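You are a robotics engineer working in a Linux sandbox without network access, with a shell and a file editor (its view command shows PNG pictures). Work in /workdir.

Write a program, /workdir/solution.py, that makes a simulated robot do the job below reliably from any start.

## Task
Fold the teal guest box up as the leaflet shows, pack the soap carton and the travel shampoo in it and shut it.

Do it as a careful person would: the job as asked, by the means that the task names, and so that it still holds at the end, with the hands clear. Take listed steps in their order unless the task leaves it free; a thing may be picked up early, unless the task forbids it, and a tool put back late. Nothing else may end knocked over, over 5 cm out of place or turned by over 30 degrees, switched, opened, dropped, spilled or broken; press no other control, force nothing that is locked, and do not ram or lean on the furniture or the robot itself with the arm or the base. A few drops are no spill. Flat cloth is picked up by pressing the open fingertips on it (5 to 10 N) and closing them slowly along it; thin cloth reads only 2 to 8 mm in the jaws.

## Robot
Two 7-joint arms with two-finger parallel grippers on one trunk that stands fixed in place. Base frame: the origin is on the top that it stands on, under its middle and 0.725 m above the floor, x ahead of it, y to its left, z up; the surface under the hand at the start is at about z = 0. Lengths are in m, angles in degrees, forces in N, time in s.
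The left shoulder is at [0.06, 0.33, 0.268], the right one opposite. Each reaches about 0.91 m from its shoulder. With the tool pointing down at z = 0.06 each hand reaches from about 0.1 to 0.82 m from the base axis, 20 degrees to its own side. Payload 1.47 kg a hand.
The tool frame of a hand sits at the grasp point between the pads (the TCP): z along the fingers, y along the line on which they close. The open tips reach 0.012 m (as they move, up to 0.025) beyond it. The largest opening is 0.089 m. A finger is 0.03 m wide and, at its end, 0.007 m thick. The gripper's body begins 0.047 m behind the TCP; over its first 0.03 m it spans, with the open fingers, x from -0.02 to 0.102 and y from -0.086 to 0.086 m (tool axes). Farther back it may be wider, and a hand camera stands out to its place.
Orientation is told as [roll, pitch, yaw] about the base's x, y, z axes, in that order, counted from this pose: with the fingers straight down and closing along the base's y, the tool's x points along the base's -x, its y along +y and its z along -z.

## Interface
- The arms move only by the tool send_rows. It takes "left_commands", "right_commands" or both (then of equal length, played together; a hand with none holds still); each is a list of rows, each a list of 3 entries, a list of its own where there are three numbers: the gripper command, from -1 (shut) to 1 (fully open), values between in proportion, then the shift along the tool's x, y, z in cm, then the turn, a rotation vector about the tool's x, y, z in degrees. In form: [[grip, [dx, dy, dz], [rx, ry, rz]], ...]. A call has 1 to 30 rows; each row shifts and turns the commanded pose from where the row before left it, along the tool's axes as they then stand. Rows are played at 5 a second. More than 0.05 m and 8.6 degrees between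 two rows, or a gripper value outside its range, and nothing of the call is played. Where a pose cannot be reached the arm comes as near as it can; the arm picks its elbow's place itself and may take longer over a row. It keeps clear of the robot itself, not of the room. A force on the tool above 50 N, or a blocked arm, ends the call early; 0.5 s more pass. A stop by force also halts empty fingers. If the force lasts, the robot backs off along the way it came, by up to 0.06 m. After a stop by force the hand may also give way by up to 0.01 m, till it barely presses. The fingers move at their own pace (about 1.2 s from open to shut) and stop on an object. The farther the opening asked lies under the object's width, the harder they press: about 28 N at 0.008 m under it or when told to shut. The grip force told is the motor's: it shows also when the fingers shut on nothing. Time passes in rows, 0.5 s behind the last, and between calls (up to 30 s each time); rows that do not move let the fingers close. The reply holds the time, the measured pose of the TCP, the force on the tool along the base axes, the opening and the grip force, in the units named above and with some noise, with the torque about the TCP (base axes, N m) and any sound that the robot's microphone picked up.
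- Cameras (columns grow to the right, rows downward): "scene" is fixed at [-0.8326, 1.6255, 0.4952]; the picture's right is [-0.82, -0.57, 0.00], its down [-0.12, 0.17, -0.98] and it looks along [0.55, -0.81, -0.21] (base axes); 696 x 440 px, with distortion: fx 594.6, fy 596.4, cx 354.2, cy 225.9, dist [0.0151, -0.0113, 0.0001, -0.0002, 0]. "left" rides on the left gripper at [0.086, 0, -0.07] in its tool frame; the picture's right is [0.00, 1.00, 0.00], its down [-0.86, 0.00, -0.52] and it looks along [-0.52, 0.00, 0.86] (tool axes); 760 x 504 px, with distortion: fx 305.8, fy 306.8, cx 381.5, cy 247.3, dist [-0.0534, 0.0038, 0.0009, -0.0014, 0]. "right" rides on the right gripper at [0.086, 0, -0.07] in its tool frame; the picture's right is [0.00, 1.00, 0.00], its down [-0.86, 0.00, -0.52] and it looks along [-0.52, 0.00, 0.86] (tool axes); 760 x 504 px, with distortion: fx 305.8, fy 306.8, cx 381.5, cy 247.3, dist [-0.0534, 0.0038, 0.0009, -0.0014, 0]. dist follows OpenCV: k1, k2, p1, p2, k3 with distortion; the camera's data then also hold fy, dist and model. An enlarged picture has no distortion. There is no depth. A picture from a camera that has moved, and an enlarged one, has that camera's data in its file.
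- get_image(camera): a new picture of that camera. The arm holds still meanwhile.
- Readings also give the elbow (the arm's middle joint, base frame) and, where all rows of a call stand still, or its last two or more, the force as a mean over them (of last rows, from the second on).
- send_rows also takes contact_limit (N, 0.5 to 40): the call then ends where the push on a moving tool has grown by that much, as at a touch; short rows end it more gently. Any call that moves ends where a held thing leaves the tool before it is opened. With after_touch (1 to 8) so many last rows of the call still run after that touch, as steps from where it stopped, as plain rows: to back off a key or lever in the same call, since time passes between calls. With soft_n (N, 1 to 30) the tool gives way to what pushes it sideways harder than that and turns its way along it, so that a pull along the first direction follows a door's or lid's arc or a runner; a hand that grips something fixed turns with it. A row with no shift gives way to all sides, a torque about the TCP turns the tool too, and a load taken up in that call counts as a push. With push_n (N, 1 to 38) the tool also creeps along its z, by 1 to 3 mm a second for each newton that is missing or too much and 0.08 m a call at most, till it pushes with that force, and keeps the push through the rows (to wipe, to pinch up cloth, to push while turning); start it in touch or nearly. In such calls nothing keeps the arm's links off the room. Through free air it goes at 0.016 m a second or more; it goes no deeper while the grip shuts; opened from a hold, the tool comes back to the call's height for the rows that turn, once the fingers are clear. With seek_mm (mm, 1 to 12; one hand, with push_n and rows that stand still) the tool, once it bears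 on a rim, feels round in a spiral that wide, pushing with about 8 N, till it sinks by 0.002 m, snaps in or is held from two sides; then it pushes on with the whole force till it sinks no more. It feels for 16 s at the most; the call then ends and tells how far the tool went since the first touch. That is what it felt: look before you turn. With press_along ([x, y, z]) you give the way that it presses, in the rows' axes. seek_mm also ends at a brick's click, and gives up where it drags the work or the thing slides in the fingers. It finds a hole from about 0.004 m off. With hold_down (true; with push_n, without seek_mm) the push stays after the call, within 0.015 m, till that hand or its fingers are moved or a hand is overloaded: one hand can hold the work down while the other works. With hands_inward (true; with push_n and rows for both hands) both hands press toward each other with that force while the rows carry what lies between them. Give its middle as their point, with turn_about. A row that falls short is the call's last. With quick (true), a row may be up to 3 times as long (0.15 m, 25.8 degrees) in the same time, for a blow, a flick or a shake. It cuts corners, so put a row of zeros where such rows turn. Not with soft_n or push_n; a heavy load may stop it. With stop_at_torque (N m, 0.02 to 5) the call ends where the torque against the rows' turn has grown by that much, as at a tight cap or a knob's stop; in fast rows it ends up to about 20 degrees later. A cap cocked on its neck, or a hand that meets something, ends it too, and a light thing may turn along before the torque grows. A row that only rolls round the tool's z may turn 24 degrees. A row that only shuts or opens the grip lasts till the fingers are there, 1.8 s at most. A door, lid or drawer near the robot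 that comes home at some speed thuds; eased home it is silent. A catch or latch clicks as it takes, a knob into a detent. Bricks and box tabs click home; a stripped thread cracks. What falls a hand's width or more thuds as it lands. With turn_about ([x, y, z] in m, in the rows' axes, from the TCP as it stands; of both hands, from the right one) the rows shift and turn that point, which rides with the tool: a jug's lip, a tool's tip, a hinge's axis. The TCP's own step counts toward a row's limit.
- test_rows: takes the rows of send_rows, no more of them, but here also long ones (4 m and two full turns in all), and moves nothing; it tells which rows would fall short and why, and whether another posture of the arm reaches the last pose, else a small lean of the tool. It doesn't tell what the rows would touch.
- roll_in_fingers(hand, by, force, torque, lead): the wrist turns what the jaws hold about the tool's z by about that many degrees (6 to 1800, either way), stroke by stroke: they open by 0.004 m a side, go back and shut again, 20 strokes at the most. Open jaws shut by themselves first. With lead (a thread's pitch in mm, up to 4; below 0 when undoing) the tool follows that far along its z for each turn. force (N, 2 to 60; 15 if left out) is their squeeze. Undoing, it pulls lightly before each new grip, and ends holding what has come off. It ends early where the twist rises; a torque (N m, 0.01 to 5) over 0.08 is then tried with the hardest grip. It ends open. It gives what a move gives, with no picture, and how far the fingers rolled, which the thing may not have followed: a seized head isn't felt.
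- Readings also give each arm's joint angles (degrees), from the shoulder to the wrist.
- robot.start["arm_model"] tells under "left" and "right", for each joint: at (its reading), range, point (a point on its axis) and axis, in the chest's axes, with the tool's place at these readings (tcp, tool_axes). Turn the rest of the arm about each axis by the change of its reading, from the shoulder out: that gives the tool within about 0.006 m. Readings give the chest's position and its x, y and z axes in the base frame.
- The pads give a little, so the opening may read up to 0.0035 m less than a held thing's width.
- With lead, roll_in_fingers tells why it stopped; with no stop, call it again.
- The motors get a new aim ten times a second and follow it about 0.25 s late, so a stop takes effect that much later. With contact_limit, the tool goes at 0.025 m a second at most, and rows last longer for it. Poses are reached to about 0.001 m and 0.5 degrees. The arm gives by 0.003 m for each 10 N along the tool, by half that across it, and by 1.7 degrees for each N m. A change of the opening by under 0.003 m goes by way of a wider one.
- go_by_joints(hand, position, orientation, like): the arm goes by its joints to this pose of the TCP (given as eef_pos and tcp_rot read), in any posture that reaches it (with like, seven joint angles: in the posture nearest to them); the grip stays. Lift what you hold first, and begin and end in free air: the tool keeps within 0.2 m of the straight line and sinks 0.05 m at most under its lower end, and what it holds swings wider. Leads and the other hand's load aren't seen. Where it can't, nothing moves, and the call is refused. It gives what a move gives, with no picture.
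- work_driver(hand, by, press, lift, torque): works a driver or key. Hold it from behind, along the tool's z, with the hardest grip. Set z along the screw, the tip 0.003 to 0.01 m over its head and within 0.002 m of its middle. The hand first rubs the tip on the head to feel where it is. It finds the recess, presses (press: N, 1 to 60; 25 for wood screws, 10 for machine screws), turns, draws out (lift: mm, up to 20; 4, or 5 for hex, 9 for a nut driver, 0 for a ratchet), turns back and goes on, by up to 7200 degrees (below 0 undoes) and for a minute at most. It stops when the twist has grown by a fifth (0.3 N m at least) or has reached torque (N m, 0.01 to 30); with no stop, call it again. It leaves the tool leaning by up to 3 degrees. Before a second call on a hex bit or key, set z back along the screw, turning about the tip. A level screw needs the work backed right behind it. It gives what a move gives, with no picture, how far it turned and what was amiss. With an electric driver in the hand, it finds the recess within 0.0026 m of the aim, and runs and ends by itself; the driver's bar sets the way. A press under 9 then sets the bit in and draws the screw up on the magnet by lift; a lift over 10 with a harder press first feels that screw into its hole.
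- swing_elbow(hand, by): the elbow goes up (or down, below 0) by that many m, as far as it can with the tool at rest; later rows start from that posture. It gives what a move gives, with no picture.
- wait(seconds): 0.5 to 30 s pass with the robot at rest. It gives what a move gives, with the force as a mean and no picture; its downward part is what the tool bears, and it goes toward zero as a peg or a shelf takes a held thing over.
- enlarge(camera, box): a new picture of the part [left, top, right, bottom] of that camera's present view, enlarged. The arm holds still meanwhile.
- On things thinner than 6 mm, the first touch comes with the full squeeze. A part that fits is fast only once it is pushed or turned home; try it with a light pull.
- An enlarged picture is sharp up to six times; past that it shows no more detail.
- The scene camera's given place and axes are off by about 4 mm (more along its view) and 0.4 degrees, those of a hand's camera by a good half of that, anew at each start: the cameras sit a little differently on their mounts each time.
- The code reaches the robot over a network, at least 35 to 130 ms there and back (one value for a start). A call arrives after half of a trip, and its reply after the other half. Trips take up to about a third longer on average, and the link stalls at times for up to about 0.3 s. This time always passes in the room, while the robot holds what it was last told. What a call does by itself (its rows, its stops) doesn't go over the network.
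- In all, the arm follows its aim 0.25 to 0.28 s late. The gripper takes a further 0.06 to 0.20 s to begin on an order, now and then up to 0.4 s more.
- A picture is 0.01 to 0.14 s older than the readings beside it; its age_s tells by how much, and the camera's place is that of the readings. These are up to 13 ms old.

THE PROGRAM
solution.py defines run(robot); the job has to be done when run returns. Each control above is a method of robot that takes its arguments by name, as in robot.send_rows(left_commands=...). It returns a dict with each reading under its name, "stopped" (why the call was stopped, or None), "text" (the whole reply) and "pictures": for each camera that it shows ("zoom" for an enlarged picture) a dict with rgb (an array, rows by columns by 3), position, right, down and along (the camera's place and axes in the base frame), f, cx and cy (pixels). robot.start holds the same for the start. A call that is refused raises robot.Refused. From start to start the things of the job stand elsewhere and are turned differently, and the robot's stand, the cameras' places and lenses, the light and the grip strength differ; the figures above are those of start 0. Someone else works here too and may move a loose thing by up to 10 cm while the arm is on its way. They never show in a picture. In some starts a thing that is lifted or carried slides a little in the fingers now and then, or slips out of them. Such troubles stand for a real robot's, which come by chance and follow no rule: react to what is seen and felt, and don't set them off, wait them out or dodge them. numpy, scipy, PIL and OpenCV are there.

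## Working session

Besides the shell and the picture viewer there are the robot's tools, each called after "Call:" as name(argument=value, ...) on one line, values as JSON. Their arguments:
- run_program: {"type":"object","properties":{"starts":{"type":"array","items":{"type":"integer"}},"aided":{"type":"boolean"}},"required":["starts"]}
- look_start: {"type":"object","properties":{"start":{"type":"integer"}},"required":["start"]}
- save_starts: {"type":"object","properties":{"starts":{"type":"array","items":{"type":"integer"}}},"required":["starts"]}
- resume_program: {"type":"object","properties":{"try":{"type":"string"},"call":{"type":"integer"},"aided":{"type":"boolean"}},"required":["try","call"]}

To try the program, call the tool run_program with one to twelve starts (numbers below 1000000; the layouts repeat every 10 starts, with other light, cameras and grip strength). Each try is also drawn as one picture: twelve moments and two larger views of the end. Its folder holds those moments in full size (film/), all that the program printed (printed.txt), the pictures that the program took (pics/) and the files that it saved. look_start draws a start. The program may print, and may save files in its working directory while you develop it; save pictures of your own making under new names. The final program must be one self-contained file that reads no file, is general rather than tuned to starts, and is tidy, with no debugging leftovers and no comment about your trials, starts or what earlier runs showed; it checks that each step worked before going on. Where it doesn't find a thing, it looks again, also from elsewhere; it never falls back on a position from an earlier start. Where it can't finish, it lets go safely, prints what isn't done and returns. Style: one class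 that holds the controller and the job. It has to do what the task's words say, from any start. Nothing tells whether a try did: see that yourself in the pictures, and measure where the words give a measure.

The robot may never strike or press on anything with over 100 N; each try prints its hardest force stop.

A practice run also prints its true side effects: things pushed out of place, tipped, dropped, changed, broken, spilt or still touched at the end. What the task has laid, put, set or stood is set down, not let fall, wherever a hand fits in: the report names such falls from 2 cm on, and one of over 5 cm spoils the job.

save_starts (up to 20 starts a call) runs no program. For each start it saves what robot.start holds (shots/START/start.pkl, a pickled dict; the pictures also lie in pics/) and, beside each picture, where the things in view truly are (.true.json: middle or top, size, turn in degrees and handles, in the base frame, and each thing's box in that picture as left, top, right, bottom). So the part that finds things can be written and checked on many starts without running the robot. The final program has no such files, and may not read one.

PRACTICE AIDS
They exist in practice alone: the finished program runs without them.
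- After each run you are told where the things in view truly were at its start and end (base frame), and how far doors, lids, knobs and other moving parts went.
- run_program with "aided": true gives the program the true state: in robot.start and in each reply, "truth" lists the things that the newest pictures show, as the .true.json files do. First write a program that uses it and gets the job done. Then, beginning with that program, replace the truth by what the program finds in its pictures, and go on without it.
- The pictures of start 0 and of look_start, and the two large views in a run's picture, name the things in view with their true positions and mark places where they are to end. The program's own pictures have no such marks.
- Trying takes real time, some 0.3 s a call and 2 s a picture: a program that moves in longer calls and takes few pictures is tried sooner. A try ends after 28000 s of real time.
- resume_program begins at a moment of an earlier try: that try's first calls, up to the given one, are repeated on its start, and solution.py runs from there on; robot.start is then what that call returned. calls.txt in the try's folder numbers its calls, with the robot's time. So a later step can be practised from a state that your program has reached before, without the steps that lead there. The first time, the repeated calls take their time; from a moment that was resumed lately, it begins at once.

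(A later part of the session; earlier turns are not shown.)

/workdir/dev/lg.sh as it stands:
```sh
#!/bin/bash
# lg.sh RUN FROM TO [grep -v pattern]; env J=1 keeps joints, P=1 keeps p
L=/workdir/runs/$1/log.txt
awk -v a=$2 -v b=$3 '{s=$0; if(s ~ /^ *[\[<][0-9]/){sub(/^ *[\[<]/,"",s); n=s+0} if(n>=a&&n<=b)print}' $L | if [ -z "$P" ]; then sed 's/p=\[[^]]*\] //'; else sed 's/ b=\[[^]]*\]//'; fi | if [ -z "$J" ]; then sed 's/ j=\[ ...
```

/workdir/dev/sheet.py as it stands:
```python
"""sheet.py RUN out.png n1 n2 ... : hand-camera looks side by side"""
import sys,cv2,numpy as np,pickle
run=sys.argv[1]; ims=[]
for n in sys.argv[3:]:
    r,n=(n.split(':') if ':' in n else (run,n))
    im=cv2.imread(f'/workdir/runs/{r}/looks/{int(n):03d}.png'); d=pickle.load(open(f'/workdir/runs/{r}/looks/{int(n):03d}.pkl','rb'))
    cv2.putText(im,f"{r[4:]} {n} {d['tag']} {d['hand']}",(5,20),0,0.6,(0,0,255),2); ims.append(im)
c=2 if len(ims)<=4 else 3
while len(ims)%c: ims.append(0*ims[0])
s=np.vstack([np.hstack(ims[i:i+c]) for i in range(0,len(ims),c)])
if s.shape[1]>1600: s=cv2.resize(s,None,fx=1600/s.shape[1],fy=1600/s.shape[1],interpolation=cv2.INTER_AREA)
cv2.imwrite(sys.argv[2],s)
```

```bash
cd /workdir; cat dev/src/25_see.py
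```

```text
    # ------------------------------------------------------------------ reading pictures

    def view(self, hand):
        shot = self.listen(self.robot.get_image(camera=hand))["pictures"][hand]
        lens = np.array([[shot["f"], 0, shot["cx"]], [0, shot["fy"], shot["cy"]], [0, 0, 1]])
        rgb = cv2.undistort(shot["rgb"], lens, np.array(shot["dist"])).astype(np.float32)
        some = rgb[::8, ::8].reshape(-1, 3)
        table = np.median(some[(some[:, 1] < 1.3 * some[:, 0]) & (some[:, 1] > 80)], axis=0)
        red, green, blue = cv2.split(cv2.GaussianBlur(rgb / table, (0, 0), 0.8))
        teal = (green - red) / (green + red + 0.05) * (blue < 1.45 * green + 0.02)
        yellow = (green - blue) / (green + blue + 0.1)
        shares = {"box": (teal - 0.08) / 0.14,
                  "soap": np.minimum(0.15 - abs(yellow - 0.195), 0.17 - 3 * teal) / 0.09,
                  "shampoo": np.minimum(-teal - 0.025, 0.02 - 2 * yellow) / 0.06}
        view = View(hand, np.array(shot["position"]), np.array([shot[axis] for axis in ("right", "down", "along")]),
                    lens, None, None, None)
        dark = cv2.morphologyEx(np.uint8((green < 0.36) & (teal < 0.12)), cv2.MORPH_OPEN, np.ones((9, 9)))
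        hidden = (cv2.dilate(dark, np.ones((5, 5))) | self.robot_in(view, dark.shape)) > 0
        colours = {name: np.where(hidden & (share < 0.5), 0, np.clip(2 * share - 1, -1, 1)).astype(np.float32)
                   for name, share in shares.items()}
        for name in ITEMS:
            colours[name][shares["box"] > 0.5] = -0.2
            colours["box"][shares[name] > 0.5] = 0
        colours["box"] = cv2.resize(colours["box"], None, fx=0.25, fy=0.25, interpolation=cv2.INTER_AREA)
        tint = cv2.GaussianBlur(green - red, (0, 0), 0.8)
        strongest = cv2.dilate(tint * (teal > 0.15), np.ones((9, 9)))
        slopes = np.dstack([cv2.Sobel(tint, -1, *order, scale=1 / 8) / np.maximum(strongest, 0.04) * (strongest > 0.02)
                            for order in ((1, 0), (0, 1))])
        return view._replace(hidden=hidden & (teal < 0.15), slopes=slopes, colours=colours)

    def robot_in(self, view, shape):
        """A mask of where the robot's own pale parts stand in a view."""
        mask, other = np.zeros(shape, np.uint8), self.measured(OTHER[view.hand])
        mask[int(0.9 * shape[0]):] = 1
        parts = [(other.tip - other.axes[:, 2] * back, 0.05) for back in np.arange(0.11, 0.35, 0.03)]
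        parts += [(other.tip + other.axes @ [x, 0, -0.11], 0.033) for x in (-0.04, 0.06, 0.09)]
        feet = [(self.shoulder(hand) * [1, 1, 0], 0.065) for hand in HANDS] + [(X * 0.005, 0.055)]
        parts += [(foot + Z * z, radius if z < 0.02 else 0.05) for foot, radius in feet for z in np.arange(0, 0.2, 0.03)]
        ring = np.array([(cosd(a), sind(a), 0) for a in range(0, 360, 30)])
        for middle, radius in parts:
            outline = middle + radius * (ring if middle[2] < 0.02 else ring @ tool(Y + 0.01 * Z, middle - view.place).T)
            pixels, depths = self.project(view, outline)
            if depths.min() > 0.01:
                cv2.fillPoly(mask, [pixels.astype(np.int32)], 1)
        return mask

    def mounted(self, view):
        """The camera's place and axes, with what is known of how it sits on its mount."""
        mount = self.mounts[view.hand]
        return view.place + mount[:3] @ view.axes, cv2.Rodrigues(mount[3:])[0].T @ view.axes

    def project(self, view, points):
        """The pixels and the depths of points."""
        place, axes = self.mounted(view)
        seen = (points - place) @ (view.lens @ axes).T
        return seen[:, :2] / np.maximum(seen[:, 2:], 0.005), seen[:, 2]

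    def rays(self, view, pixels):
        return np.c_[pixels, np.ones(len(pixels))] @ np.linalg.inv(view.lens).T @ self.mounted(view)[1]

    def agreement(self, views, name, parts):
        """How much of a thing's colour its parts cover, less what else they cover. Parts are (outline, coloured)."""
        total, breaks = 0.0, np.cumsum([len(outline) for outline, _ in parts])
        for view in views:
            colour = view.colours[name]
            scale = colour.shape[1] / view.hidden.shape[1]
            pixels = (self.project(view, np.vstack([outline for outline, _ in parts]))[0] + 0.5) * scale - 0.5
            left, top = np.clip(pixels.min(axis=0), 0, colour.shape[::-1]).astype(int)
            right, bottom = np.clip(pixels.max(axis=0) + 2, 0, colour.shape[::-1]).astype(int)
            if right <= left or bottom <= top:
                continue
            mask, corners = np.zeros((bottom - top, right - left), np.uint8), np.int32(16 * (pixels - [left, top]))
            shapes = [(corners[end - len(outline):end], outline, coloured) for end, (outline, coloured) in zip(breaks, parts)]
            if name != "box":
                shapes.sort(key=lambda shape: -np.linalg.norm(shape[1].mean(axis=0) - view.place))
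            for shape, _, coloured in shapes:
                cv2.fillPoly(mask, [shape if name == "box" else cv2.convexHull(shape)], coloured, shift=4)
            total += float(np.sum(mask * colour[top:bottom, left:right]))
        return total

    @staticmethod
    def climb(merit, starts, steps, keep=1):
        """The best place near the `keep` best of the starts, and its merit."""
        found = []
        for start in sorted(starts, key=merit)[-keep:]:
            options = {"initial_simplex": np.vstack([start, start + np.diag(steps)]), "maxfev": 70}
            found.append(minimize(lambda place: -merit(place), start, method="Nelder-Mead", options=options))
        best = min(found, key=lambda result: result.fun)
        return best.x, -best.fun

    # ------------------------------------------------------------------ finding the box

    def panel_frames(self, folds):
        """Each panel's turn and shift (mm) in the box's own axes."""
        placed = self.placements(folds)
        return (np.array([placed[name][part] for name in NAMES]) for part in (0, 1))

    def traced(self, folds):
        """The points of all panels' outlines, in metres along the box's own axes."""
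        frames, origins = self.panel_frames(folds)
        points = (np.einsum("nij,nj->ni", frames[EDGES.panel], EDGES.point) + origins[EDGES.panel]) / 1000
        return [points[EDGES.outline == number] for number in range(len(NAMES))]

    def cover(self, views, outlines, place):
        """The agreement of the box with the views when it stands at `place`: x, y and yaw."""
        frame, centre = turn(Z, place[2]), np.r_[place[:2], 0.0]
        return self.agreement(views, "box", [(outline @ frame.T + centre, 1) for outline in outlines])

    def place(self):
        return np.r_[self.centre[:2], heading(self.axes[:, 0])]

    def search_box(self, views, starts, keep):
        """Takes the best place near the starts, if it is clearly better than the expected one."""
        outlines = self.traced(self.folds)
        place, merit = self.climb(lambda place: self.cover(views, outlines, place), starts, [0.012, 0.012, 5], keep)
        if self.centre is None or merit > self.cover(views, outlines, self.place()) + 100:
            self.set_frame(place, place[2])

    def search_folds(self, views):
        """Takes the state, on the way from the folds last seen to the expected ones, that the views show."""
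        shares, before = np.linspace(-0.1, 1.2, 27), self.last_seen
        states = [{name: before[name] + share * (self.folds[name] - before[name]) for name in NAMES} for share in shares]
        merits = [self.cover(views, self.traced(folds), self.place()) for folds in states]
        self.folds = states[np.argmax(merits - 60 * np.sqrt(abs(shares - 1)))]

    def scan_folds(self, views, likely):
        """Tries each fold over its whole range, both with the next panel turning along and with it keeping its slope."""
        for name in (name for name in NAMES if self.doubt(name) > 0.1):
            angles = np.r_[self.folds[name], likely[name], np.arange(-64 if name == "lid" else -8, 121, 8)]
            following = [other for other in NAMES if BLANK[other].parent == name and BLANK[other].out @ BLANK[name].out > 0]
            options = [{**self.folds, name: angle, **{other: self.folds[other] + self.folds[name] - angle for other in kept}}
                       for kept in [[]] + [following] * bool(following) for angle in angles]
            self.folds = max(options, key=lambda folds: self.cover(views, self.traced(folds), self.place())
                             - 5 * np.sqrt(abs(folds[name] - likely[name])))

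    def first_hits(self, eye, rays, frames, origins):
        """The depth at which each ray meets the box, and the panel that it meets."""
        depths, panels = np.full(len(rays), np.inf), np.full(len(rays), -1)
        for number, (frame, origin) in enumerate(zip(frames, origins)):
            start, along = 1000 * (eye - origin) @ frame, 1000 * rays @ frame
            depth = (CARD / 2 - start[2]) / (along[:, 2] + 1e-9)
            hit = (depth > 0) & (depth < depths) & (panel_at(start + depth[:, None] * along) == number)
            depths[hit], panels[hit] = depth[hit], number
        return depths, panels

    def visible_edges(self, view, frames, origins):
        """Where teal should end in a view: points, their panels, the ways across, and which are on the outline.

        It ends at the outline of a face and, where a brown cut edge lies before more card, at that edge's far side.
        """
        eye, own = self.mounted(view)[0], frames[EDGES.panel]
        outs, faces = np.einsum("nij,nj->ni", own, EDGES.out), own[:, :, 2]
        points = np.einsum("nij,nj->ni", own, EDGES.point) / 1000 + origins[EDGES.panel]
        points += outs * np.select([EDGES.cut, points[:, 2] < 0.003], [0.0, -0.0008], 0.0005)[:, None]
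        sight = (eye - points) / np.linalg.norm(eye - points, axis=1)[:, None]
        facing, cut_shows = np.sum(faces * sight, axis=1), EDGES.cut & (np.sum(outs * sight, axis=1) > 0.4)
        faces = faces * np.sign(facing)[:, None] * CARD / 2000
        pixels, depths = self.project(view, points)
        across = (self.project(view, points + np.cross(faces, outs))[0] - pixels)[:, ::-1] * [1, -1]
        outward = np.where(cut_shows[:, None], -faces, 0.001 * outs)
        across *= np.sign(np.sum(across * (self.project(view, points + outward)[0] - pixels), axis=1))[:, None]
        across /= np.linalg.norm(across, axis=1)[:, None] + 1e-9
        near, far = (self.project(view, points + side * faces)[0] for side in (1, -1))
        before, inside = self.first_hits(eye, self.rays(view, near - 3 * across), frames, origins)
        behind, beyond = (self.first_hits(eye, self.rays(view, far + out * across), frames, origins)[0] for out in (3, 10))
        outermost = np.isinf(behind) & np.isinf(beyond)
        on_card = cut_shows & np.isfinite(behind) & (behind > depths + 0.004) & (before > depths - 0.004)
        at_face = (inside == EDGES.panel) & (abs(facing) > 0.15) & (np.isinf(behind) | on_card)
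        apart = pixels[at_face, None] - pixels[cut_shows]
        at_face[at_face] = ~np.any((abs(np.sum(apart * across[cut_shows], axis=2)) < 3 + 0.6 / depths[cut_shows])
                                   & (np.linalg.norm(apart, axis=2) < 4 + 1.3 / depths[cut_shows])
                                   & (depths[at_face, None] > depths[cut_shows] + 0.008), axis=1)
        return (np.r_[(points + faces)[at_face], (points - faces)[on_card]], np.r_[EDGES.panel[at_face], EDGES.panel[on_card]],
                np.r_[across[at_face], -across[on_card]], np.r_[outermost[at_face], outermost[on_card]])

    @staticmethod
    def end_of_teal(view, pixels, across, reach):
        """How far from each pixel, along `across` and within `reach`, the teal falls off; NaN if it does not."""
        steps = np.arange(-reach - 1, reach + 2)
        lines = np.float32(pixels[:, None] + steps[:, None] * across[:, None])
        slopes = cv2.remap(view.slopes, lines, None, cv2.INTER_LINEAR)
        covered = cv2.remap(np.uint8(view.hidden), np.float32(lines + 3 * across[:, None]), None, cv2.INTER_NEAREST)
        falls = -np.einsum("nsi,ni->ns", slopes, across)
        aslant = abs(np.einsum("nsi,ni->ns", slopes, across[:, ::-1] * [1, -1]))
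        before, peak, after = falls[:, :-2], falls[:, 1:-1], falls[:, 2:]
        merit = (peak - aslant[:, 1:-1]) * ((peak >= before) & (peak > after) & (covered[:, 1:-1] == 0))
        best = np.arange(len(pixels)), np.argmax(merit * (1 - 0.5 * abs(steps[1:-1]) / reach), axis=1)
        offsets = steps[1:-1][best[1]] + ((after - before) / (4 * peak - 2 * before - 2 * after + 1e-9))[best]
        return np.where(merit[best] > 0.08, offsets, np.nan)

    def match_edges(self, view, reach):
        """For points on the box's edges: how many pixels off the view has them, and how they move with the box's
        place, its folds and the camera's mount. Also their depths, and which of them lie on the box's outline."""
        frames, origins = self.panel_frames(self.folds)
        frames, origins = self.axes @ frames, self.centre + origins @ self.axes.T / 1000
        points, panels, across, outermost = self.visible_edges(view, frames, origins)
        pixels, depths = self.project(view, points)
        used = np.flatnonzero((depths > 0.03) & np.all((pixels > 4) & (pixels + 5 < view.hidden.shape[::-1]), axis=1))
        used = used[~view.hidden[tuple(np.int32(pixels + 3 * across)[used].T[::-1])]]
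        points, panels, across, outermost, pixels, depths = (
            values[used] for values in (points, panels, across, outermost, pixels, depths))
        offsets = self.end_of_teal(view, pixels, across, reach) if len(used) else np.zeros(0)
        eye, axes = self.mounted(view)
        lens_axes = view.lens @ axes
        pull = (across @ lens_axes[:2] - np.outer(np.sum(across * pixels, axis=1), lens_axes[2])) / depths[:, None]
        pivots = np.einsum("nij,nj->ni", frames, [panel.crease for panel in BLANK.values()]) / 1000 + origins
        hinges = np.einsum("nij,nj->ni", frames, np.cross([panel.out for panel in BLANK.values()], Z))
        by_fold = np.einsum("nki,ni->nk", np.cross(hinges, points[:, None] - pivots), pull) * HANGS_ON[panels]
        changes = np.c_[pull[:, :2], np.radians(np.cross(points - self.centre, pull)[:, 2]), np.radians(by_fold),
                        -pull @ axes.T, -np.cross(points - eye, pull) @ axes.T]
        return offsets, changes, depths, outermost

    def follow_box(self, views):
        """Fits the box near its expected state. Returns how many points of its outline are found, and of how many."""
        expected, changed = self.folds, self.folds != self.last_seen
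        for _ in range(1 + changed):
            self.search_box(views, [self.place()], 1)
            if changed:
                self.folds = expected
                self.search_folds(views)
        mounts, found = self.mounts, self.fit_box(views, [0.003, 0.003, 1.5] + [self.doubt(name) for name in NAMES], 0.2)
        self.mounts = mounts
        return found

    def find_box(self, views):
        """Looks for the box everywhere and in every state. The flat blank also shows how the cameras sit."""
        everywhere = [np.array([x, y, yaw]) for x in (0.1, 0.2, 0.3) for y in np.arange(-0.3, 0.31, 0.075)
                      for yaw in range(-180, 180, 20)]
        expected, options = (self.centre, self.axes, self.folds, self.mounts), []
        if self.centre is None:
            self.search_box(views, everywhere, 6)
            found, looked_for = self.fit_box(views, [0.02, 0.02, 10] + [0.001] * len(NAMES), 1.0)
            options.append((found / max(looked_for, 100), self.centre, self.axes, self.folds, self.mounts))
        else:
            for starts in ([self.place()], everywhere):
                for folds in (expected[2], self.last_seen):
                    self.centre, self.axes, self.folds, self.mounts = *expected[:2], folds, expected[3]
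                    self.search_box(views, starts, 4)
                    for _ in range(2):
                        self.scan_folds(views, folds)
                        self.search_box(views, [self.place()], 1)
                    found, looked_for = self.fit_box(views, [0.005, 0.005, 3] + [2 * self.doubt(name) for name in NAMES], 0.2)
                    options.append((found / max(looked_for, 100), self.centre, self.axes, self.folds, expected[3]))
                if max(option[0] for option in options) > 0.8:
                    break
        share, *best = max(options, key=lambda option: option[0])
        self.log('   <find_box', [round(option[0], 2) for option in options])  #dbg
        self.centre, self.axes, self.folds, self.mounts = best if share > GOOD_FIT else expected
        if share > GOOD_FIT:
            self.last_seen = dict(self.folds)
        return share > GOOD_FIT

    def doubt(self, name):
        """How far a fold may be from its expected angle."""
        if name == "floor" or kind(name) in SIDE_WALL and name[1] in self.locked:
            return 0.01
        return 1.0 if self.lies_flat(name) else 1.5 if self.locked and name in ("front", "back") else 4.0

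    def fit_box(self, views, doubt, mount_doubt):
        """Moves the box's place and folds, within their `doubt`, onto the edges in the views.

        Returns how many points of its outline are found there, and how many are in view.
        """
        def state():
            return np.r_[self.place(), [self.folds[name] for name in NAMES], self.mounts["left"], self.mounts["right"]]

        expected, spread = state(), np.r_[doubt, mount_doubt * np.tile(MOUNT_DOUBT, 2)]
        for reach in (14, 14, 9, 6, 4, 4):
            off = expected - state()
            off[2] = wrap(off[2])
            matrix, vector, found = np.diag(spread ** -2.0), off * spread ** -2.0, []
            for view in views:
                offsets, changes, depths, outermost = self.match_edges(view, reach)
                mount = np.zeros((len(offsets), 12))
                mount[:, 6 * HANDS.index(view.hand):][:, :6] = changes[:, -6:]
                changes, noise = np.c_[changes[:, :-6], mount], 0.5 + 0.12 / depths
                weights = np.nan_to_num(0.25 / (noise ** 2 + (offsets * 3 / reach) ** 2))
                matrix += (changes.T * weights) @ changes
                vector += changes.T @ (weights * np.nan_to_num(offsets))
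                found += list((abs(offsets) < 2.5 * noise)[outermost])
            new = state() + spread * np.linalg.solve(matrix * np.outer(spread, spread), vector * spread)
            self.set_frame(new, new[2])
            self.folds = dict(zip(NAMES, new[3:-12].tolist()))
            self.mounts = dict(zip(HANDS, new[-12:].reshape(2, 6)))
        return sum(found), len(found)

    # ------------------------------------------------------------------ finding soap and shampoo

    def colour_spots(self, views, name):
        """The places on the table over which the views show patches of an item's colour, largest first."""
        spots = []
        for view in views:
            mask = cv2.morphologyEx(np.uint8(view.colours[name] > 0.3), cv2.MORPH_OPEN, np.ones((3, 3)))
            _, _, stats, middles = cv2.connectedComponentsWithStats(mask)
            for area, ray in zip(stats[1:, cv2.CC_STAT_AREA], self.rays(view, middles[1:])):
                spot = view.place + ray * (0.015 - view.place[2]) / min(ray[2], -1e-6)
                if area > 12 and -0.08 < spot[0] < 0.5 and abs(spot[1]) < 0.9:
                    spots.append((area, spot[:2]))
        return [spot for _, spot in sorted(spots, key=lambda spot: -spot[0])]

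    def fit_item(self, views, name, size, starts):
        """The best place for an item near the starts: how many pixels bear it out, and the item."""
        parts = item_parts(name, size)

        def cover(place, views=views):
            frame, centre = turn(Z, place[2]), np.r_[place[:2], size[2] / 2]
            return self.agreement(views, name, [(outline @ frame.T + centre, tint) for outline, tint in parts])

        place = self.climb(cover, starts, [0.008, 0.008, 8], 4)[0]
        place, merit = self.climb(cover, [place], [0.003, 0.003, 3])
        area = cover(place, [view._replace(colours={name: abs(view.colours[name])}) for view in views])
        self.log(f'   <item {name} {place.round(3)} {size[1]} merit {merit:.0f} area {area:.0f}')  #dbg
        return merit * (merit > 0.4 * area), Item(np.r_[place[:2], size[2] / 2], place[2], size)

    def find_item(self, views, name, share=1.0):
        """Notes where an item lies, flat or on its side. False if the views do not show enough of it."""
        known, spots = self.items.get(name), self.colour_spots(views, name)[:5]
        if not spots:
            return False
        length, width, height = known.size if known else ITEMS[name]
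        starts = [np.r_[spot - offset * length * np.array([cosd(yaw), sind(yaw)]), yaw] for spot in spots
                  for offset in ((0.42, -0.4) if name == "shampoo" else (0.1,)) for yaw in range(0, 360, 12)]
        guesses = [(1.0, (length, width, height), starts), (0.78, (length, height, width), starts)]
        if known:
            guesses.append((1.25, known.size, [np.r_[known.centre[:2], known.yaw]]))
        found = [(trust, *self.fit_item(views, name, size, starts)) for trust, size, starts in guesses]
        _, merit, item = max(found, key=lambda option: option[0] * option[1])
        if merit > share * ENOUGH_OF[name]:
            self.items[name] = item
        return merit > share * ENOUGH_OF[name]

    def slid_in_fingers(self, view, name, cap):
        """How far (m) a held item's middle lies from the fingertips along the hand's x; its cap is on the side `cap`."""
        hand, parts = self.measured(view.hand), item_parts(name, self.items[name].size)

        def cover(slide):
            frame = hand.axes @ turn(Y, slide[2]) @ np.diag([cap, 1, 1])
            centre = hand.tip + hand.axes @ [slide[0], 0, slide[1]]
            return self.agreement([view], name, [(outline @ frame.T + centre, tint) for outline, tint in parts])

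        starts = [np.array([along, 0.0, pitch]) for along in np.arange(-0.024, 0.025, 0.006) for pitch in (-15, 0, 15)]
        slide = self.climb(lambda slide: cover(slide) * (1 - abs(slide) @ [0, 5, 0.002]), starts, [0.003, 0.003, 4], 2)[0]
        self.log(f'   <slid {name} {slide.round(4)} {cover(slide):.0f}')  #dbg
        return slide[0]
```

```bash
cd /workdir; python3 dev/sheet.py 043_start203 /tmp/a.png 475 043_start206:466 043_start211:352 043_start202:63; grep -h -A1 "check_box<pinch: .*LLWg" runs/043_start*/log.txt | grep -E "^ +\(" | cut -c1-80
```

```text
   (381) ok 89/114(113) err 1.7 -0.5 0.4  
   (394) ok 24/25(33) err 0.3 1.7 1.0  
   (335) ok 90/110(108) err -1.7 -0.6 -0.5  
   (347) ok 24/29(33) err 0.4 0.8 -0.4  
   (453) ok 80/100(98) err -0.3 -0.8 0.2  
   (465) ok 25/30(33) err 3.2 0.8 -1.0  
   (475) REJ 0/0(33) err 1.7 -0.5 -0.5  
   (498) ok 89/107(105) err 0.8 0.4 -0.1  
   (505) ok 26/29(27) err 1.2 1.1 -0.2  
   (410) ok 89/110(109) err 1.7 -0.4 0.0  
   (422) ok 24/28(33) err 0.9 1.9 0.3  
   (547) ok 25/30(32) err 0.8 1.1 0.2  
   (466) REJ 0/0(31) err 1.4 1.9 0.4  
   (491) ok 92/109(109) err 0.1 1.8 -0.3  
   (498) REJ 0/0(25) err 0.0 0.8 -0.3  
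   (337) ok 86/105(106) err 1.1 0.8 0.4  
   (350) REJ 0/0(0) err -0.5 1.6 -0.1  
   (443) ok 24/29(33) err 1.2 2.2 -0.1  
   (340) ok 87/104(106) err -0.5 0.8 0.0  
   (352) REJ 0/0(32) err 4.4 1.2 -0.3  
   (372) ok 87/106(107) err -0.1 -0.0 0.1  
   (379) ok 24/27(28) err -0.1 0.9 0.2  
```

View /tmp/a.png

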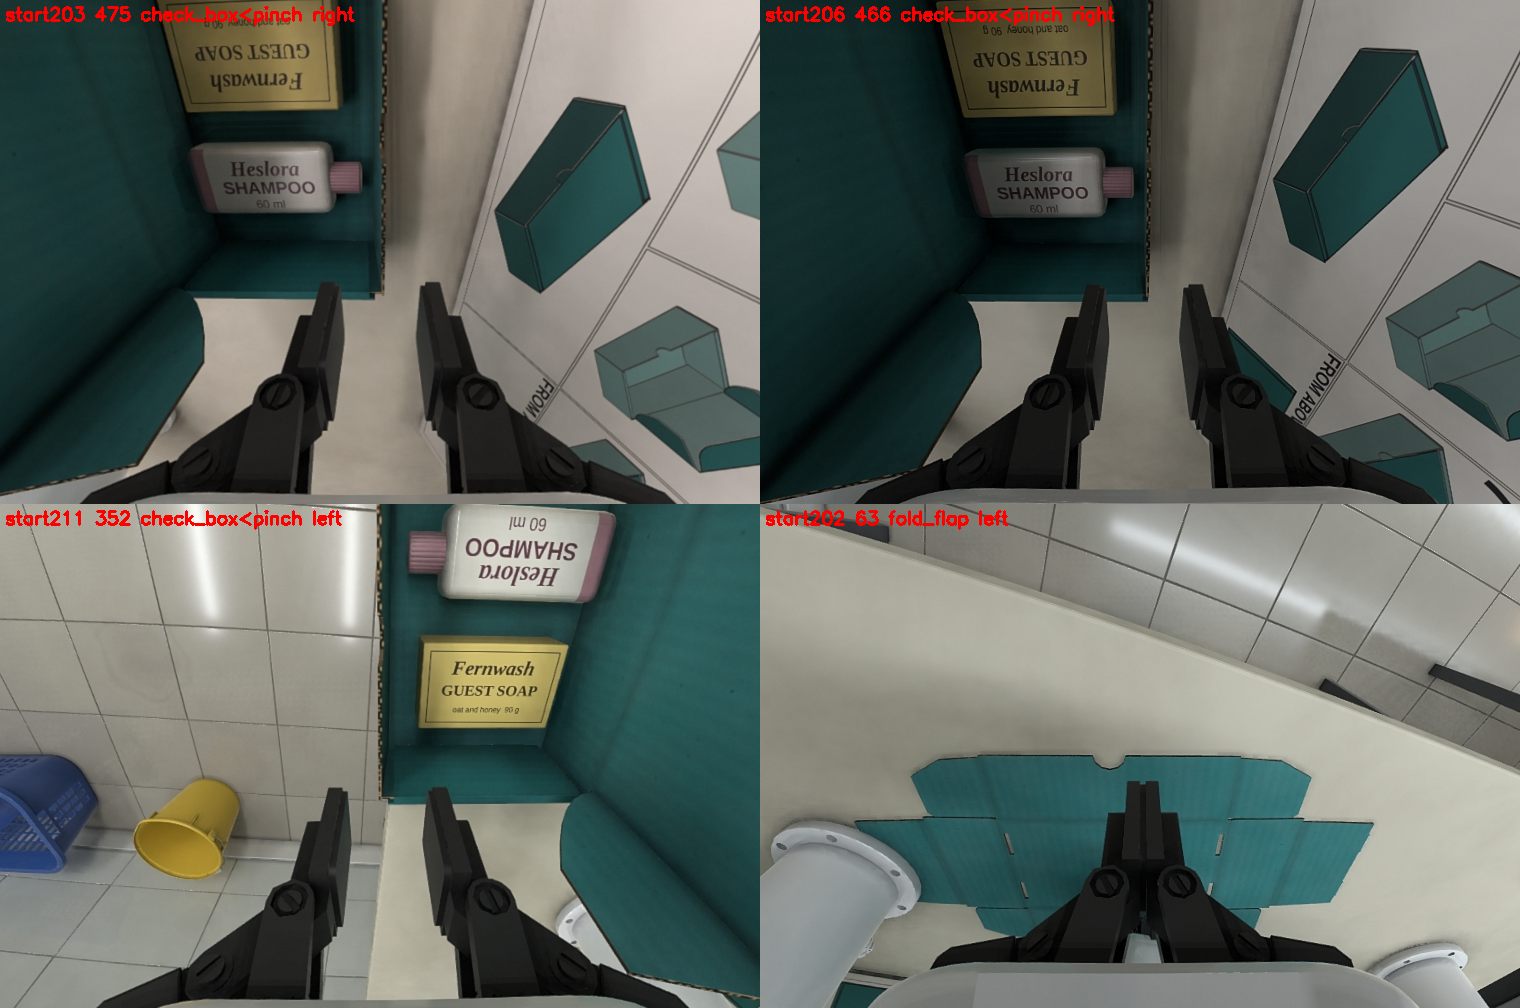

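```bash
cd /workdir; P=1 J=1 W=230 dev/lg.sh 043_start209 66 100 'survey|find_box' | cut -c1-200 | sed -E 's/ e=\[[^]]*\]\/[0-9]+//'
```

```text
66 travel<drag<raise_a_handle r p=[0.276 0.219 0.101] F=[-3.0,-15.7,3.5] w=88.7 O=[2 14 -2] j=[38 34 37 97 -24 56 129] 
 <67> check_box<drag: box=[0.213,0.253,0.001] yaw=62.0 tilt=0
 (67) ok 159/163(163) err -0.1 0.0 -0.3 
68 drag<raise_a_handle r p=[0.275 0.222 0.017] F=[-0.3,-0.3,-1.6] w=88.7 j=[42 43 33 97 -30 49 132] 
69 touch_down<drag<raise_a_handle r p=[0.275 0.222 0.017] F=[0.3,-0.8,0.4] w=88.7 j=[42 43 33 97 -30 49 132] right hand out of reach,approached as far as the arm can: row 1 (row 1: 
70 drag<raise_a_handle r p=[0.275 0.222 0.017] F=[-0.7,-0.6,0.0] w=88.7 j=[42 43 33 97 -30 49 132] right hand out of reach,approached as far as the arm can: row 1 (row 1: the arm w
71 rise<drag<raise_a_handle r p=[0.277 0.218 0.086] F=[-0.2,0.5,0.9] w=88.7 j=[39 35 35 97 -24 54 129] row 3 (left hand): the force on the tool passed its limit at 50 N 
 <72> drag: box=[0.213,0.253,0.001] yaw=62.0 tilt=0
 (72) ok 145/149(160) err -1.3 -0.2 -0.3 
73 travel<drag<raise_a_handle r p=[0.273 0.216 0.096] F=[0.7,-5.7,-4.6] w=88.7 O=[-2 7 6] j=[40 35 35 96 -23 57 128] 
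74 by_joints<true_up<travel r p=[0.274 0.217 0.101] F=[-0.7,-4.1,-3.5] w=88.7 O=[1 5 2] j=[39 34 36 96 -23 57 128] 
 <75> check_box<drag: box=[0.213,0.253,0.001] yaw=62.0 tilt=0
 (75) ok 155/159(161) err -0.1 -0.0 -0.3 
76 drag<raise_a_handle r p=[0.273 0.22 0.013] F=[0.2,0.5,-1.4] w=88.7 j=[43 43 30 97 -28 48 131] 
77 touch_down<drag<raise_a_handle r p=[0.274 0.218 0.002] F=[0.6,0.3,0.2] w=88.7 j=[44 44 30 98 -28 46 131] row 5 (right hand): touch
78 drag<raise_a_handle r p=[0.259 0.154 0.002] F=[1.4,1.9,5.3] w=89.0 j=[38 34 30 116 -28 37 132] 
79 rise<drag<raise_a_handle r p=[0.259 0.151 0.1] F=[0.0,-0.2,-1.0] w=88.7 j=[34 22 37 114 -17 50 124] 
80 by_joints<true_up<rise r p=[0.258 0.153 0.101] F=[0.7,-0.4,-1.1] w=88.7 j=[34 22 36 114 -17 50 125] 
 <81> drag: box=[0.209,0.214,0.001] yaw=59.0 tilt=0
 (81) ok 153/158(163) err -0.2 -0.3 -0.1 
82 travel<drag<raise_a_handle r p=[0.266 0.203 0.103] F=[0.5,0.2,-0.1] w=88.7 j=[40 31 34 100 -20 55 127] 
 <83> check_box<drag: box=[0.209,0.214,0.001] yaw=59.0 tilt=0
 (83) ok 167/174(172) err -0.4 -0.2 -0.1 
84 drag<raise_a_handle r p=[0.266 0.203 0.009] F=[0.5,0.5,-0.6] w=88.7 j=[44 40 28 103 -26 44 130] 
85 touch_down<drag<raise_a_handle r p=[0.267 0.203 0.002] F=[-0.3,-1.2,0.6] w=88.7 j=[44 40 28 102 -26 44 131] row 5 (right hand): touch
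86 drag<raise_a_handle r p=[0.239 0.089 0.002] F=[-1.3,3.9,5.3] w=89.0 j=[35 23 30 131 -24 30 129] 
87 rise<drag<raise_a_handle r p=[0.237 0.084 0.103] F=[0.4,0.5,-0.2] w=88.8 j=[29 7 38 130 -6 44 117] 
88 by_joints<true_up<rise r p=[0.238 0.087 0.1] F=[0.5,0.4,0.3] w=88.8 j=[29 8 38 130 -8 44 117] 
 <89> drag: box=[0.203,0.152,0.001] yaw=54.0 tilt=0
 (89) ok 153/158(149) err 0.1 -0.1 0.3 
 <route right [0.001]
90 by_joints<travel<park r p=[0.29 -0.25 0.12] F=[-0.5,-0.1,0.2] w=88.8 j=[-7 -45 28 167 24 57 90] 
91 by_joints<true_up<rise l p=[0.29 0.345 0.12] F=[0.1,-0.4,0.0] w=88.9 j=[3 -46 -8 170 -7 55 2] 
92 travel<drag<raise_a_handle l p=[0.188 0.137 0.1] F=[0.9,0.6,0.0] w=88.9 j=[28 -47 34 170 30 56 79] 
 <93> check_box<drag: box=[0.203,0.152,0.001] yaw=54.0 tilt=0
 (93) ok 118/123(121) err -0.2 -0.9 0.3 
94 drag<raise_a_handle l p=[0.186 0.139 0.012] F=[0.1,-0.6,0.2] w=88.9 j=[30 -21 37 176 32 24 81] 
95 touch_down<drag<raise_a_handle l p=[0.188 0.139 0.002] F=[0.4,-0.3,1.5] w=88.9 j=[29 -16 38 176 32 20 81] row 5 (left hand): touch
96 drag<raise_a_handle l p=[0.182 0.124 0.002] F=[-0.4,-0.4,3.0] w=88.8 j=[28 -14 41 174 29 20 85] row 6 (left hand): the force on the tool passed its limit at 50 N 
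97 rise<drag<raise_a_handle l p=[0.182 0.128 0.099] F=[-0.3,0.6,-0.3] w=88.6 j=[32 -44 32 170 27 53 83] 
98 by_joints<true_up<rise l p=[0.182 0.124 0.1] F=[0.1,-0.1,0.2] w=88.6 j=[32 -43 32 169 27 54 84] 
 <99> drag: box=[0.199,0.143,0.001] yaw=54.0 tilt=0
 (99) ok 114/117(142) err -0.4 -0.5 0.2 
100 travel<park<make_room l p=[0.29 0.249 0.117] F=[0.4,0.6,-0.4] w=88.6 j=[0 -42 21 168 17 54 96] 
```

```bash
cd /workdir; cat dev/src/60_items.py; for a in "203 49 55" "208 47 54" "205 18 23" "219 25 31"; do set -- $a; echo == $1; P=1 J=1 W=260 dev/lg.sh 043_start$1 $2 $3 'survey|find_box' | cut -c1-230 | sed -E 's/ F=\[[^]]*\]//'; done
```

```text
    # ------------------------------------------------------------------ soap and shampoo

    def item_grasp(self, name, camera, lean):
        """A grasp across an item's width with the camera over one end, the hand leaning towards an end."""
        centre, yaw, (_, width, height) = self.items[name]
        along = turn(Z, yaw) @ X
        tip = centre + along * 0.02 * np.sign(lean) * (abs(lean) >= 30)
        tip[2] = (0.011 if lean == 0 else 0.003 + FINGER / 2 * abs(sind(lean))) + max(height - 0.024, 0.0) / 2
        return Pose(tip, turn(np.cross(Z, along), lean) @ tool(camera * along), width + 0.026)

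    def easiest_grasp(self, name):
        """The hand, and the camera's end and the lean as `item_grasp` takes them."""
        ways = [(hand, camera, lean) for hand in HANDS for camera in (1, -1) for lean in (0, 15, -15, 30, -30, 42, -42, 52, -52)]
        across = {hand: np.linalg.norm((self.items[name].centre - self.shoulder(hand))[:2]) for hand in HANDS}
        plans = []
        for way in sorted(ways, key=lambda way: abs(way[2]) + 100 * across[way[0]] + 100 * ((name, way) in self.no_good)):
            hand, grasp = way[0], self.item_grasp(name, *way[1:])
            poses = [drawn_back(grasp, 0.08), grasp]
            merit = min(0.7 - across[hand], *(self.body_clearance(pose) - 0.012 for pose in poses))
            if merit > -0.015:
                merit = min(merit, 0.004 - self.best_posture(hand, poses)[0])
            else:
                merit -= 1
            if merit > -0.03:
                self.make_room(hand, grasp.tip)
                merit -= 0.5 * (not all(self.reachable(hand, pose) for pose in poses))
            self.log('   <way', name, way, round(merit, 3))  #dbg
            plans.append((merit - 0.05 * ((name, way) in self.no_good), way))
            if plans[-1][0] > 0:
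                break
        return max(plans)[1]

    def pick(self, name):
        """Lifts an item. Returns the grip on it."""
        self.lost.add(name)
        hand, camera, lean = self.easiest_grasp(name)
        grasp, width = self.item_grasp(name, camera, lean), self.items[name].size[1]
        self.log('   <pick', name, hand, camera, lean)  #dbg
        self.make_room(hand, grasp.tip)
        try:
            self.travel(hand, drawn_back(grasp, 0.08), 0.1, then=[grasp])
        except Failed:
            self.no_good.append((name, (hand, camera, lean)))
            raise
        self.check_item(hand, name)
        grasp = self.item_grasp(name, camera, lean)
        self.move(hand, drawn_back(grasp, 0.045), speed=0.08)
        if self.move(hand, grasp, speed=0.025, contact_limit=10) and self.aim[hand].tip[2] > grasp.tip[2] + 0.005:
            raise Failed(f"a finger came down on the {name}")
        self.set_gap(hand, width - 0.01)
        if not width - 0.005 < self.width(hand) < width + 0.005:
            self.set_gap(hand, grasp.gap)
            raise Failed(f"the fingers did not take the {name} squarely")
        self.held = Grip(name, hand, grasp, camera, lean)
        self.move(hand, lifted(drawn_back(self.aim[hand], 0.04), 0.01), speed=0.1)
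        self.check_held()
        return self.held

    def check_held(self):
        name = self.held.name
        if self.width(self.held.hand) < self.items[name].size[1] - 0.007:
            self.held = None
            raise Failed(f"the {name} has slipped from the fingers")

    def bring_over(self, pose, height):
        """Carries the held item at `height` to above where the hand's pose is `pose`."""
        hand = self.held.hand
        pose = pose._replace(gap=self.aim[hand].gap)
        self.make_room(hand, pose.tip)
        self.travel(hand, lifted(pose, height - pose.tip[2]), height, then=[pose])
        self.check_held()

    def release(self):
        """Opens the fingers, rises, and looks where the item has come to lie."""
        (name, hand, _, camera, _), self.held = self.held, None
        tip, axes, _ = self.aim[hand]
        self.items[name] = self.items[name]._replace(centre=tip, yaw=heading(camera * axes[:, 0]))
        self.set_gap(hand, self.items[name].size[1] + 0.006)
        self.rise(hand, 0.1)
        view = self.view(hand)
        self.look(view)
        if not self.find_item([view], name):
            raise Failed(f"the {name} is not to be seen where it was put")
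        self.lost.discard(name)

    def put_aside(self):
        """Sets the held item down beside the work place, where nothing else lies."""
        name, hand, grasp = self.held[:3]
        taken = [(corner, 0.07) for corner in self.centre + self.corners() @ self.axes.T]
        taken += [(spot, 0.09) for spot in self.flat_spots()]
        taken += [(self.items[other].centre, 0.14) for other in ITEMS if other != name]
        plans = []
        for y in np.arange(0.345, max(0.35, self.room[hand] - 0.1), 0.06):
            for bearing in (90, -90, 50, -50):
                x = 0.06 + np.sqrt(max(0.23 ** 2 - (y - 0.33) ** 2, 0.0)) - 0.015 * cosd(bearing)
                place = np.array([x, SIDE[hand] * y, grasp.tip[2]])
                pose = Pose(place, turn(Z, bearing - heading(grasp.axes[:, 0])) @ grasp.axes, grasp.gap)
                free = min(np.linalg.norm((place - spot)[:2]) - margin for spot, margin in taken)
                crowding = self.best_posture(hand, [lifted(pose, 0.05), pose, lifted(pose, 0.09)])[0]
                twist = abs(self.wrist_angle(hand, pose) - self.wrist_angle(hand, grasp))
                plans.append((min(free, 0.0) - max(crowding, 0.0) - 0.02 * y - 0.005 * cosd(bearing) - 3e-5 * twist, pose))
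        self.bring_over(max(plans, key=lambda plan: plan[0])[1], max(0.06, self.aim[hand].tip[2]))
        self.touch_down(hand, floor=grasp.tip[2] - 0.004, speed=0.025)
        self.release()

    def out_of_the_way(self, name):
        centre = self.items[name].centre
        return abs(centre[1]) > 0.325 and panel_at(1000 * (centre[None] - self.centre) @ self.axes)[0] < 0

    def clear_place(self):
        def move_away(name):
            self.pick(name)
            self.put_aside()

        for name in ITEMS:
            self.repeat(lambda: move_away(name), lambda: self.out_of_the_way(name), f"the {name} could not be put aside", 5)

    def place_in_box(self, name):
        """How far (mm) an item lies to the right of the box's middle, or None if it is not inside."""
        u, v, _ = 1000 * self.axes.T @ (self.items[name].centre - self.centre)
        return u if abs(u) < 70 and abs(v) < 40 else None

    def put_in_box(self):
        """Lowers the held item into the free half of the box, lengthwise between the front and the back wall."""
        name, hand, grasp, camera, _ = self.held
        side = -np.sign(sum(self.packed.values())) or SIDE[hand]

        def over(height, slid=0.0):
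            place = self.at(side * (55 - 500 * self.items[name].size[1]), 1.5 + 1000 * slid, 1000 * height)
            return Pose(place, tool(-self.axes[:, 1]), self.aim[hand].gap)

        lowest = grasp.tip[2] + CARD / 1000
        self.bring_over(over(lowest), lowest + 0.077)
        view = self.view(hand)
        self.look(view)
        self.move(hand, over(lowest + 0.07, self.slid_in_fingers(view, name, camera)), speed=0.05)
        self.touch_down(hand, floor=lowest - 0.004, speed=0.025)
        self.check_held()
        if self.measured(hand).tip[2] > lowest + 0.03:
            raise Failed(f"the {name} met the box's rim")
        self.release()

    def pack(self):
        def pack_one(name):
            if self.pick(name).lean:
                self.put_aside()
            else:
                self.put_in_box()

        for name in ITEMS:
            self.repeat(lambda: pack_one(name), lambda: self.place_in_box(name) is not None,
                        f"the {name} could not be packed", tries=7)
            self.packed[name] = self.place_in_box(name)

== 203
 <49> check_item<pick: box=[0.128,-0.163,0.001] yaw=-92.0 tilt=0
 <item soap [0.126 0.183 297.596] 0.052 merit 7384 area 7656
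 <item soap [0.133 0.18 275.869] 0.024 merit 5598 area 6429
 <item soap [0.126 0.184 296.958] 0.052 merit 7379 area 7657
50 pick<move_away l p=[0.145 0.146 0.05] e=[-0.8 -0.2 0.3]/0 w=77.8 j=[17 -9 48 154 8 63 -5] 
51 pick<move_away l p=[0.135 0.166 0.01] e=[-0. -0.3 -0.3]/0 w=77.8 j=[16 -3 49 159 3 53 -1] 
52 set_gap<pick<move_away l p=[0.135 0.166 0.01] e=[0. 0.4 -0.6]/0 w=51.8 j=[16 -4 49 158 4 54 -2] 
53 pick<move_away l p=[0.145 0.149 0.056] e=[0.4 0.4 0.6]/0 w=51.8 j=[18 -12 47 153 9 66 -7] 
54 rise<travel<bring_over l p=[0.144 0.148 0.06] e=[-0. -0.2 0.4]/0 w=51.8 j=[18 -13 47 153 9 67 -7] 
 <route left [0.001]
55 by_joints<travel<bring_over l p=[0.289 0.345 0.061] e=[-0.1 -0.4 0.6]/0 w=41.7 j=[-66 -25 39 164 46 64 27] ft hand): the held thing left the tool
 <55> MISHAP the left arm did not get where it was sent
== 208
 <47> check_item<pick: box=[0.112,-0.145,0.001] yaw=-95.0 tilt=0
 <item soap [0.248 0.246 178.287] 0.052 merit 12069 area 12448
 <item soap [0.256 0.248 159.329] 0.024 merit 7183 area 9405
 <item soap [0.248 0.246 358.646] 0.052 merit 12089 area 12429
48 pick<move_away l p=[0.248 0.246 0.055] e=[-0.2 -0.1 -1.1]/0 w=78.1 CROWD0=0.007 j=[5 -45 29 179 29 46 4] 
49 pick<move_away l p=[0.248 0.246 0.011] e=[0.1 0.1 0.3]/0 w=78.1 CROWD0=0.012 j=[10 -27 24 181 25 26 8] 
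50 set_gap<pick<move_away l p=[0.248 0.245 0.011] e=[-0. -0.7 -0.]/0 w=51.7 CROWD0=0.014 j=[10 -30 24 181 24 30 8] 
51 pick<move_away l p=[0.247 0.246 0.061] e=[-0.7 -0.6 0.1]/0 w=51.7 CROWD0=0.029 j=[10 -47 21 178 21 49 9] 
 <route left [0.001]
 <refused left [0.2895 0.345 0.061] it found no way there; nothing moved
53 by_joints<travel<bring_over l p=[0.29 0.301 0.2] e=[0.2 0.5 -0.2]/0 w=51.7 j=[-4 -52 10 157 8 74 0] 
 <refused left [0.2895 0.345 0.061] it found no way there; nothing moved
 <54> MISHAP the left arm finds no way
== 205
18 by_joints<true_up<rise l p=[0.29 0.14 0.21] e=[0.1 0.3 -0.4]/0 w=88.8 j=[-3 -43 36 148 24 71 107] 
 <route left [0.001]
19 by_joints<travel<park l p=[0.29 0.345 0.12] e=[-0. 0.5 0.]/0 w=88.8 j=[-9 -45 6 170 5 55 -8] 
 <test right [0.109 0.173 0.091] right hand would fall short: row 1 (row 1: the arm would meet the other arm; short by 0.023 m and 0.0 degrees; no clear posture reaches the last pose from here; it does with the tool turned by [-2.
 <way shampoo ('right',-1,0) -0.49
 <way shampoo ('left',1,42) -1.068
 <way shampoo ('left',1,-42) -1.024
 <way shampoo ('left',-1,42) -1.059
 <way shampoo ('left',-1,-42) -1.024
 <way shampoo ('right',1,15) -1.065
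 <test right [0.112 0.152 0.084] right hand would fall short: row 1 (row 1: the arm would meet the robot's body; short by 0.198 m and 96.0 degrees; another posture of the arm reaches the last pose)
 <test right [0.109 0.173 0.007] right hand would fall short: row 1 (row 1: the arm would meet the robot's body; short by 0.227 m and 97.0 degrees; another posture of the arm reaches the last pose)
 <way shampoo ('right',1,-15) 0.005
 <pick shampoo right 1 -15
23 travel<pick<move_away r p=[0.119 0.139 0.104] e=[7.1 -12.9 19.8]/8 w=67.9 j=[34 2 49 140 1 25 -7] right hand out of reach,approached as far as the arm can: row 25 (row 25: the arm would meet the other arm; shor
 <23> MISHAP the right arm did not get where it was sent
== 219
25 pick<move_away l p=[0.031 -0.116 0.011] e=[0. 0.8 0.2]/0 w=78.0 j=[48 24 45 132 -31 34 30] 
26 set_gap<pick<move_away l p=[0.032 -0.116 0.012] e=[0.3 0.7 0.7]/0 w=52.1 j=[46 23 46 132 -30 35 28] 
27 pick<move_away l p=[0.032 -0.117 0.063] e=[0.8 -0. 1.6]/0 w=52.1 j=[40 15 54 132 -18 41 20] 
28 by_joints<true_up<rise l p=[0.031 -0.117 0.062] e=[-0.1 -0.5 0.6]/0 w=52.1 j=[40 15 54 132 -19 41 21] 
 <route left [0.001]
 <refused left [0.182 0.525 0.061] it found no way there; nothing moved
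30 by_joints<travel<bring_over l p=[0.29 0.3 0.201] e=[0.1 0.1 0.6]/0 w=52.1 j=[7 -51 0 157 0 74 7] 
 <refused left [0.182 0.525 0.061] it found no way there; nothing moved
 <31> MISHAP the left arm finds no way
```

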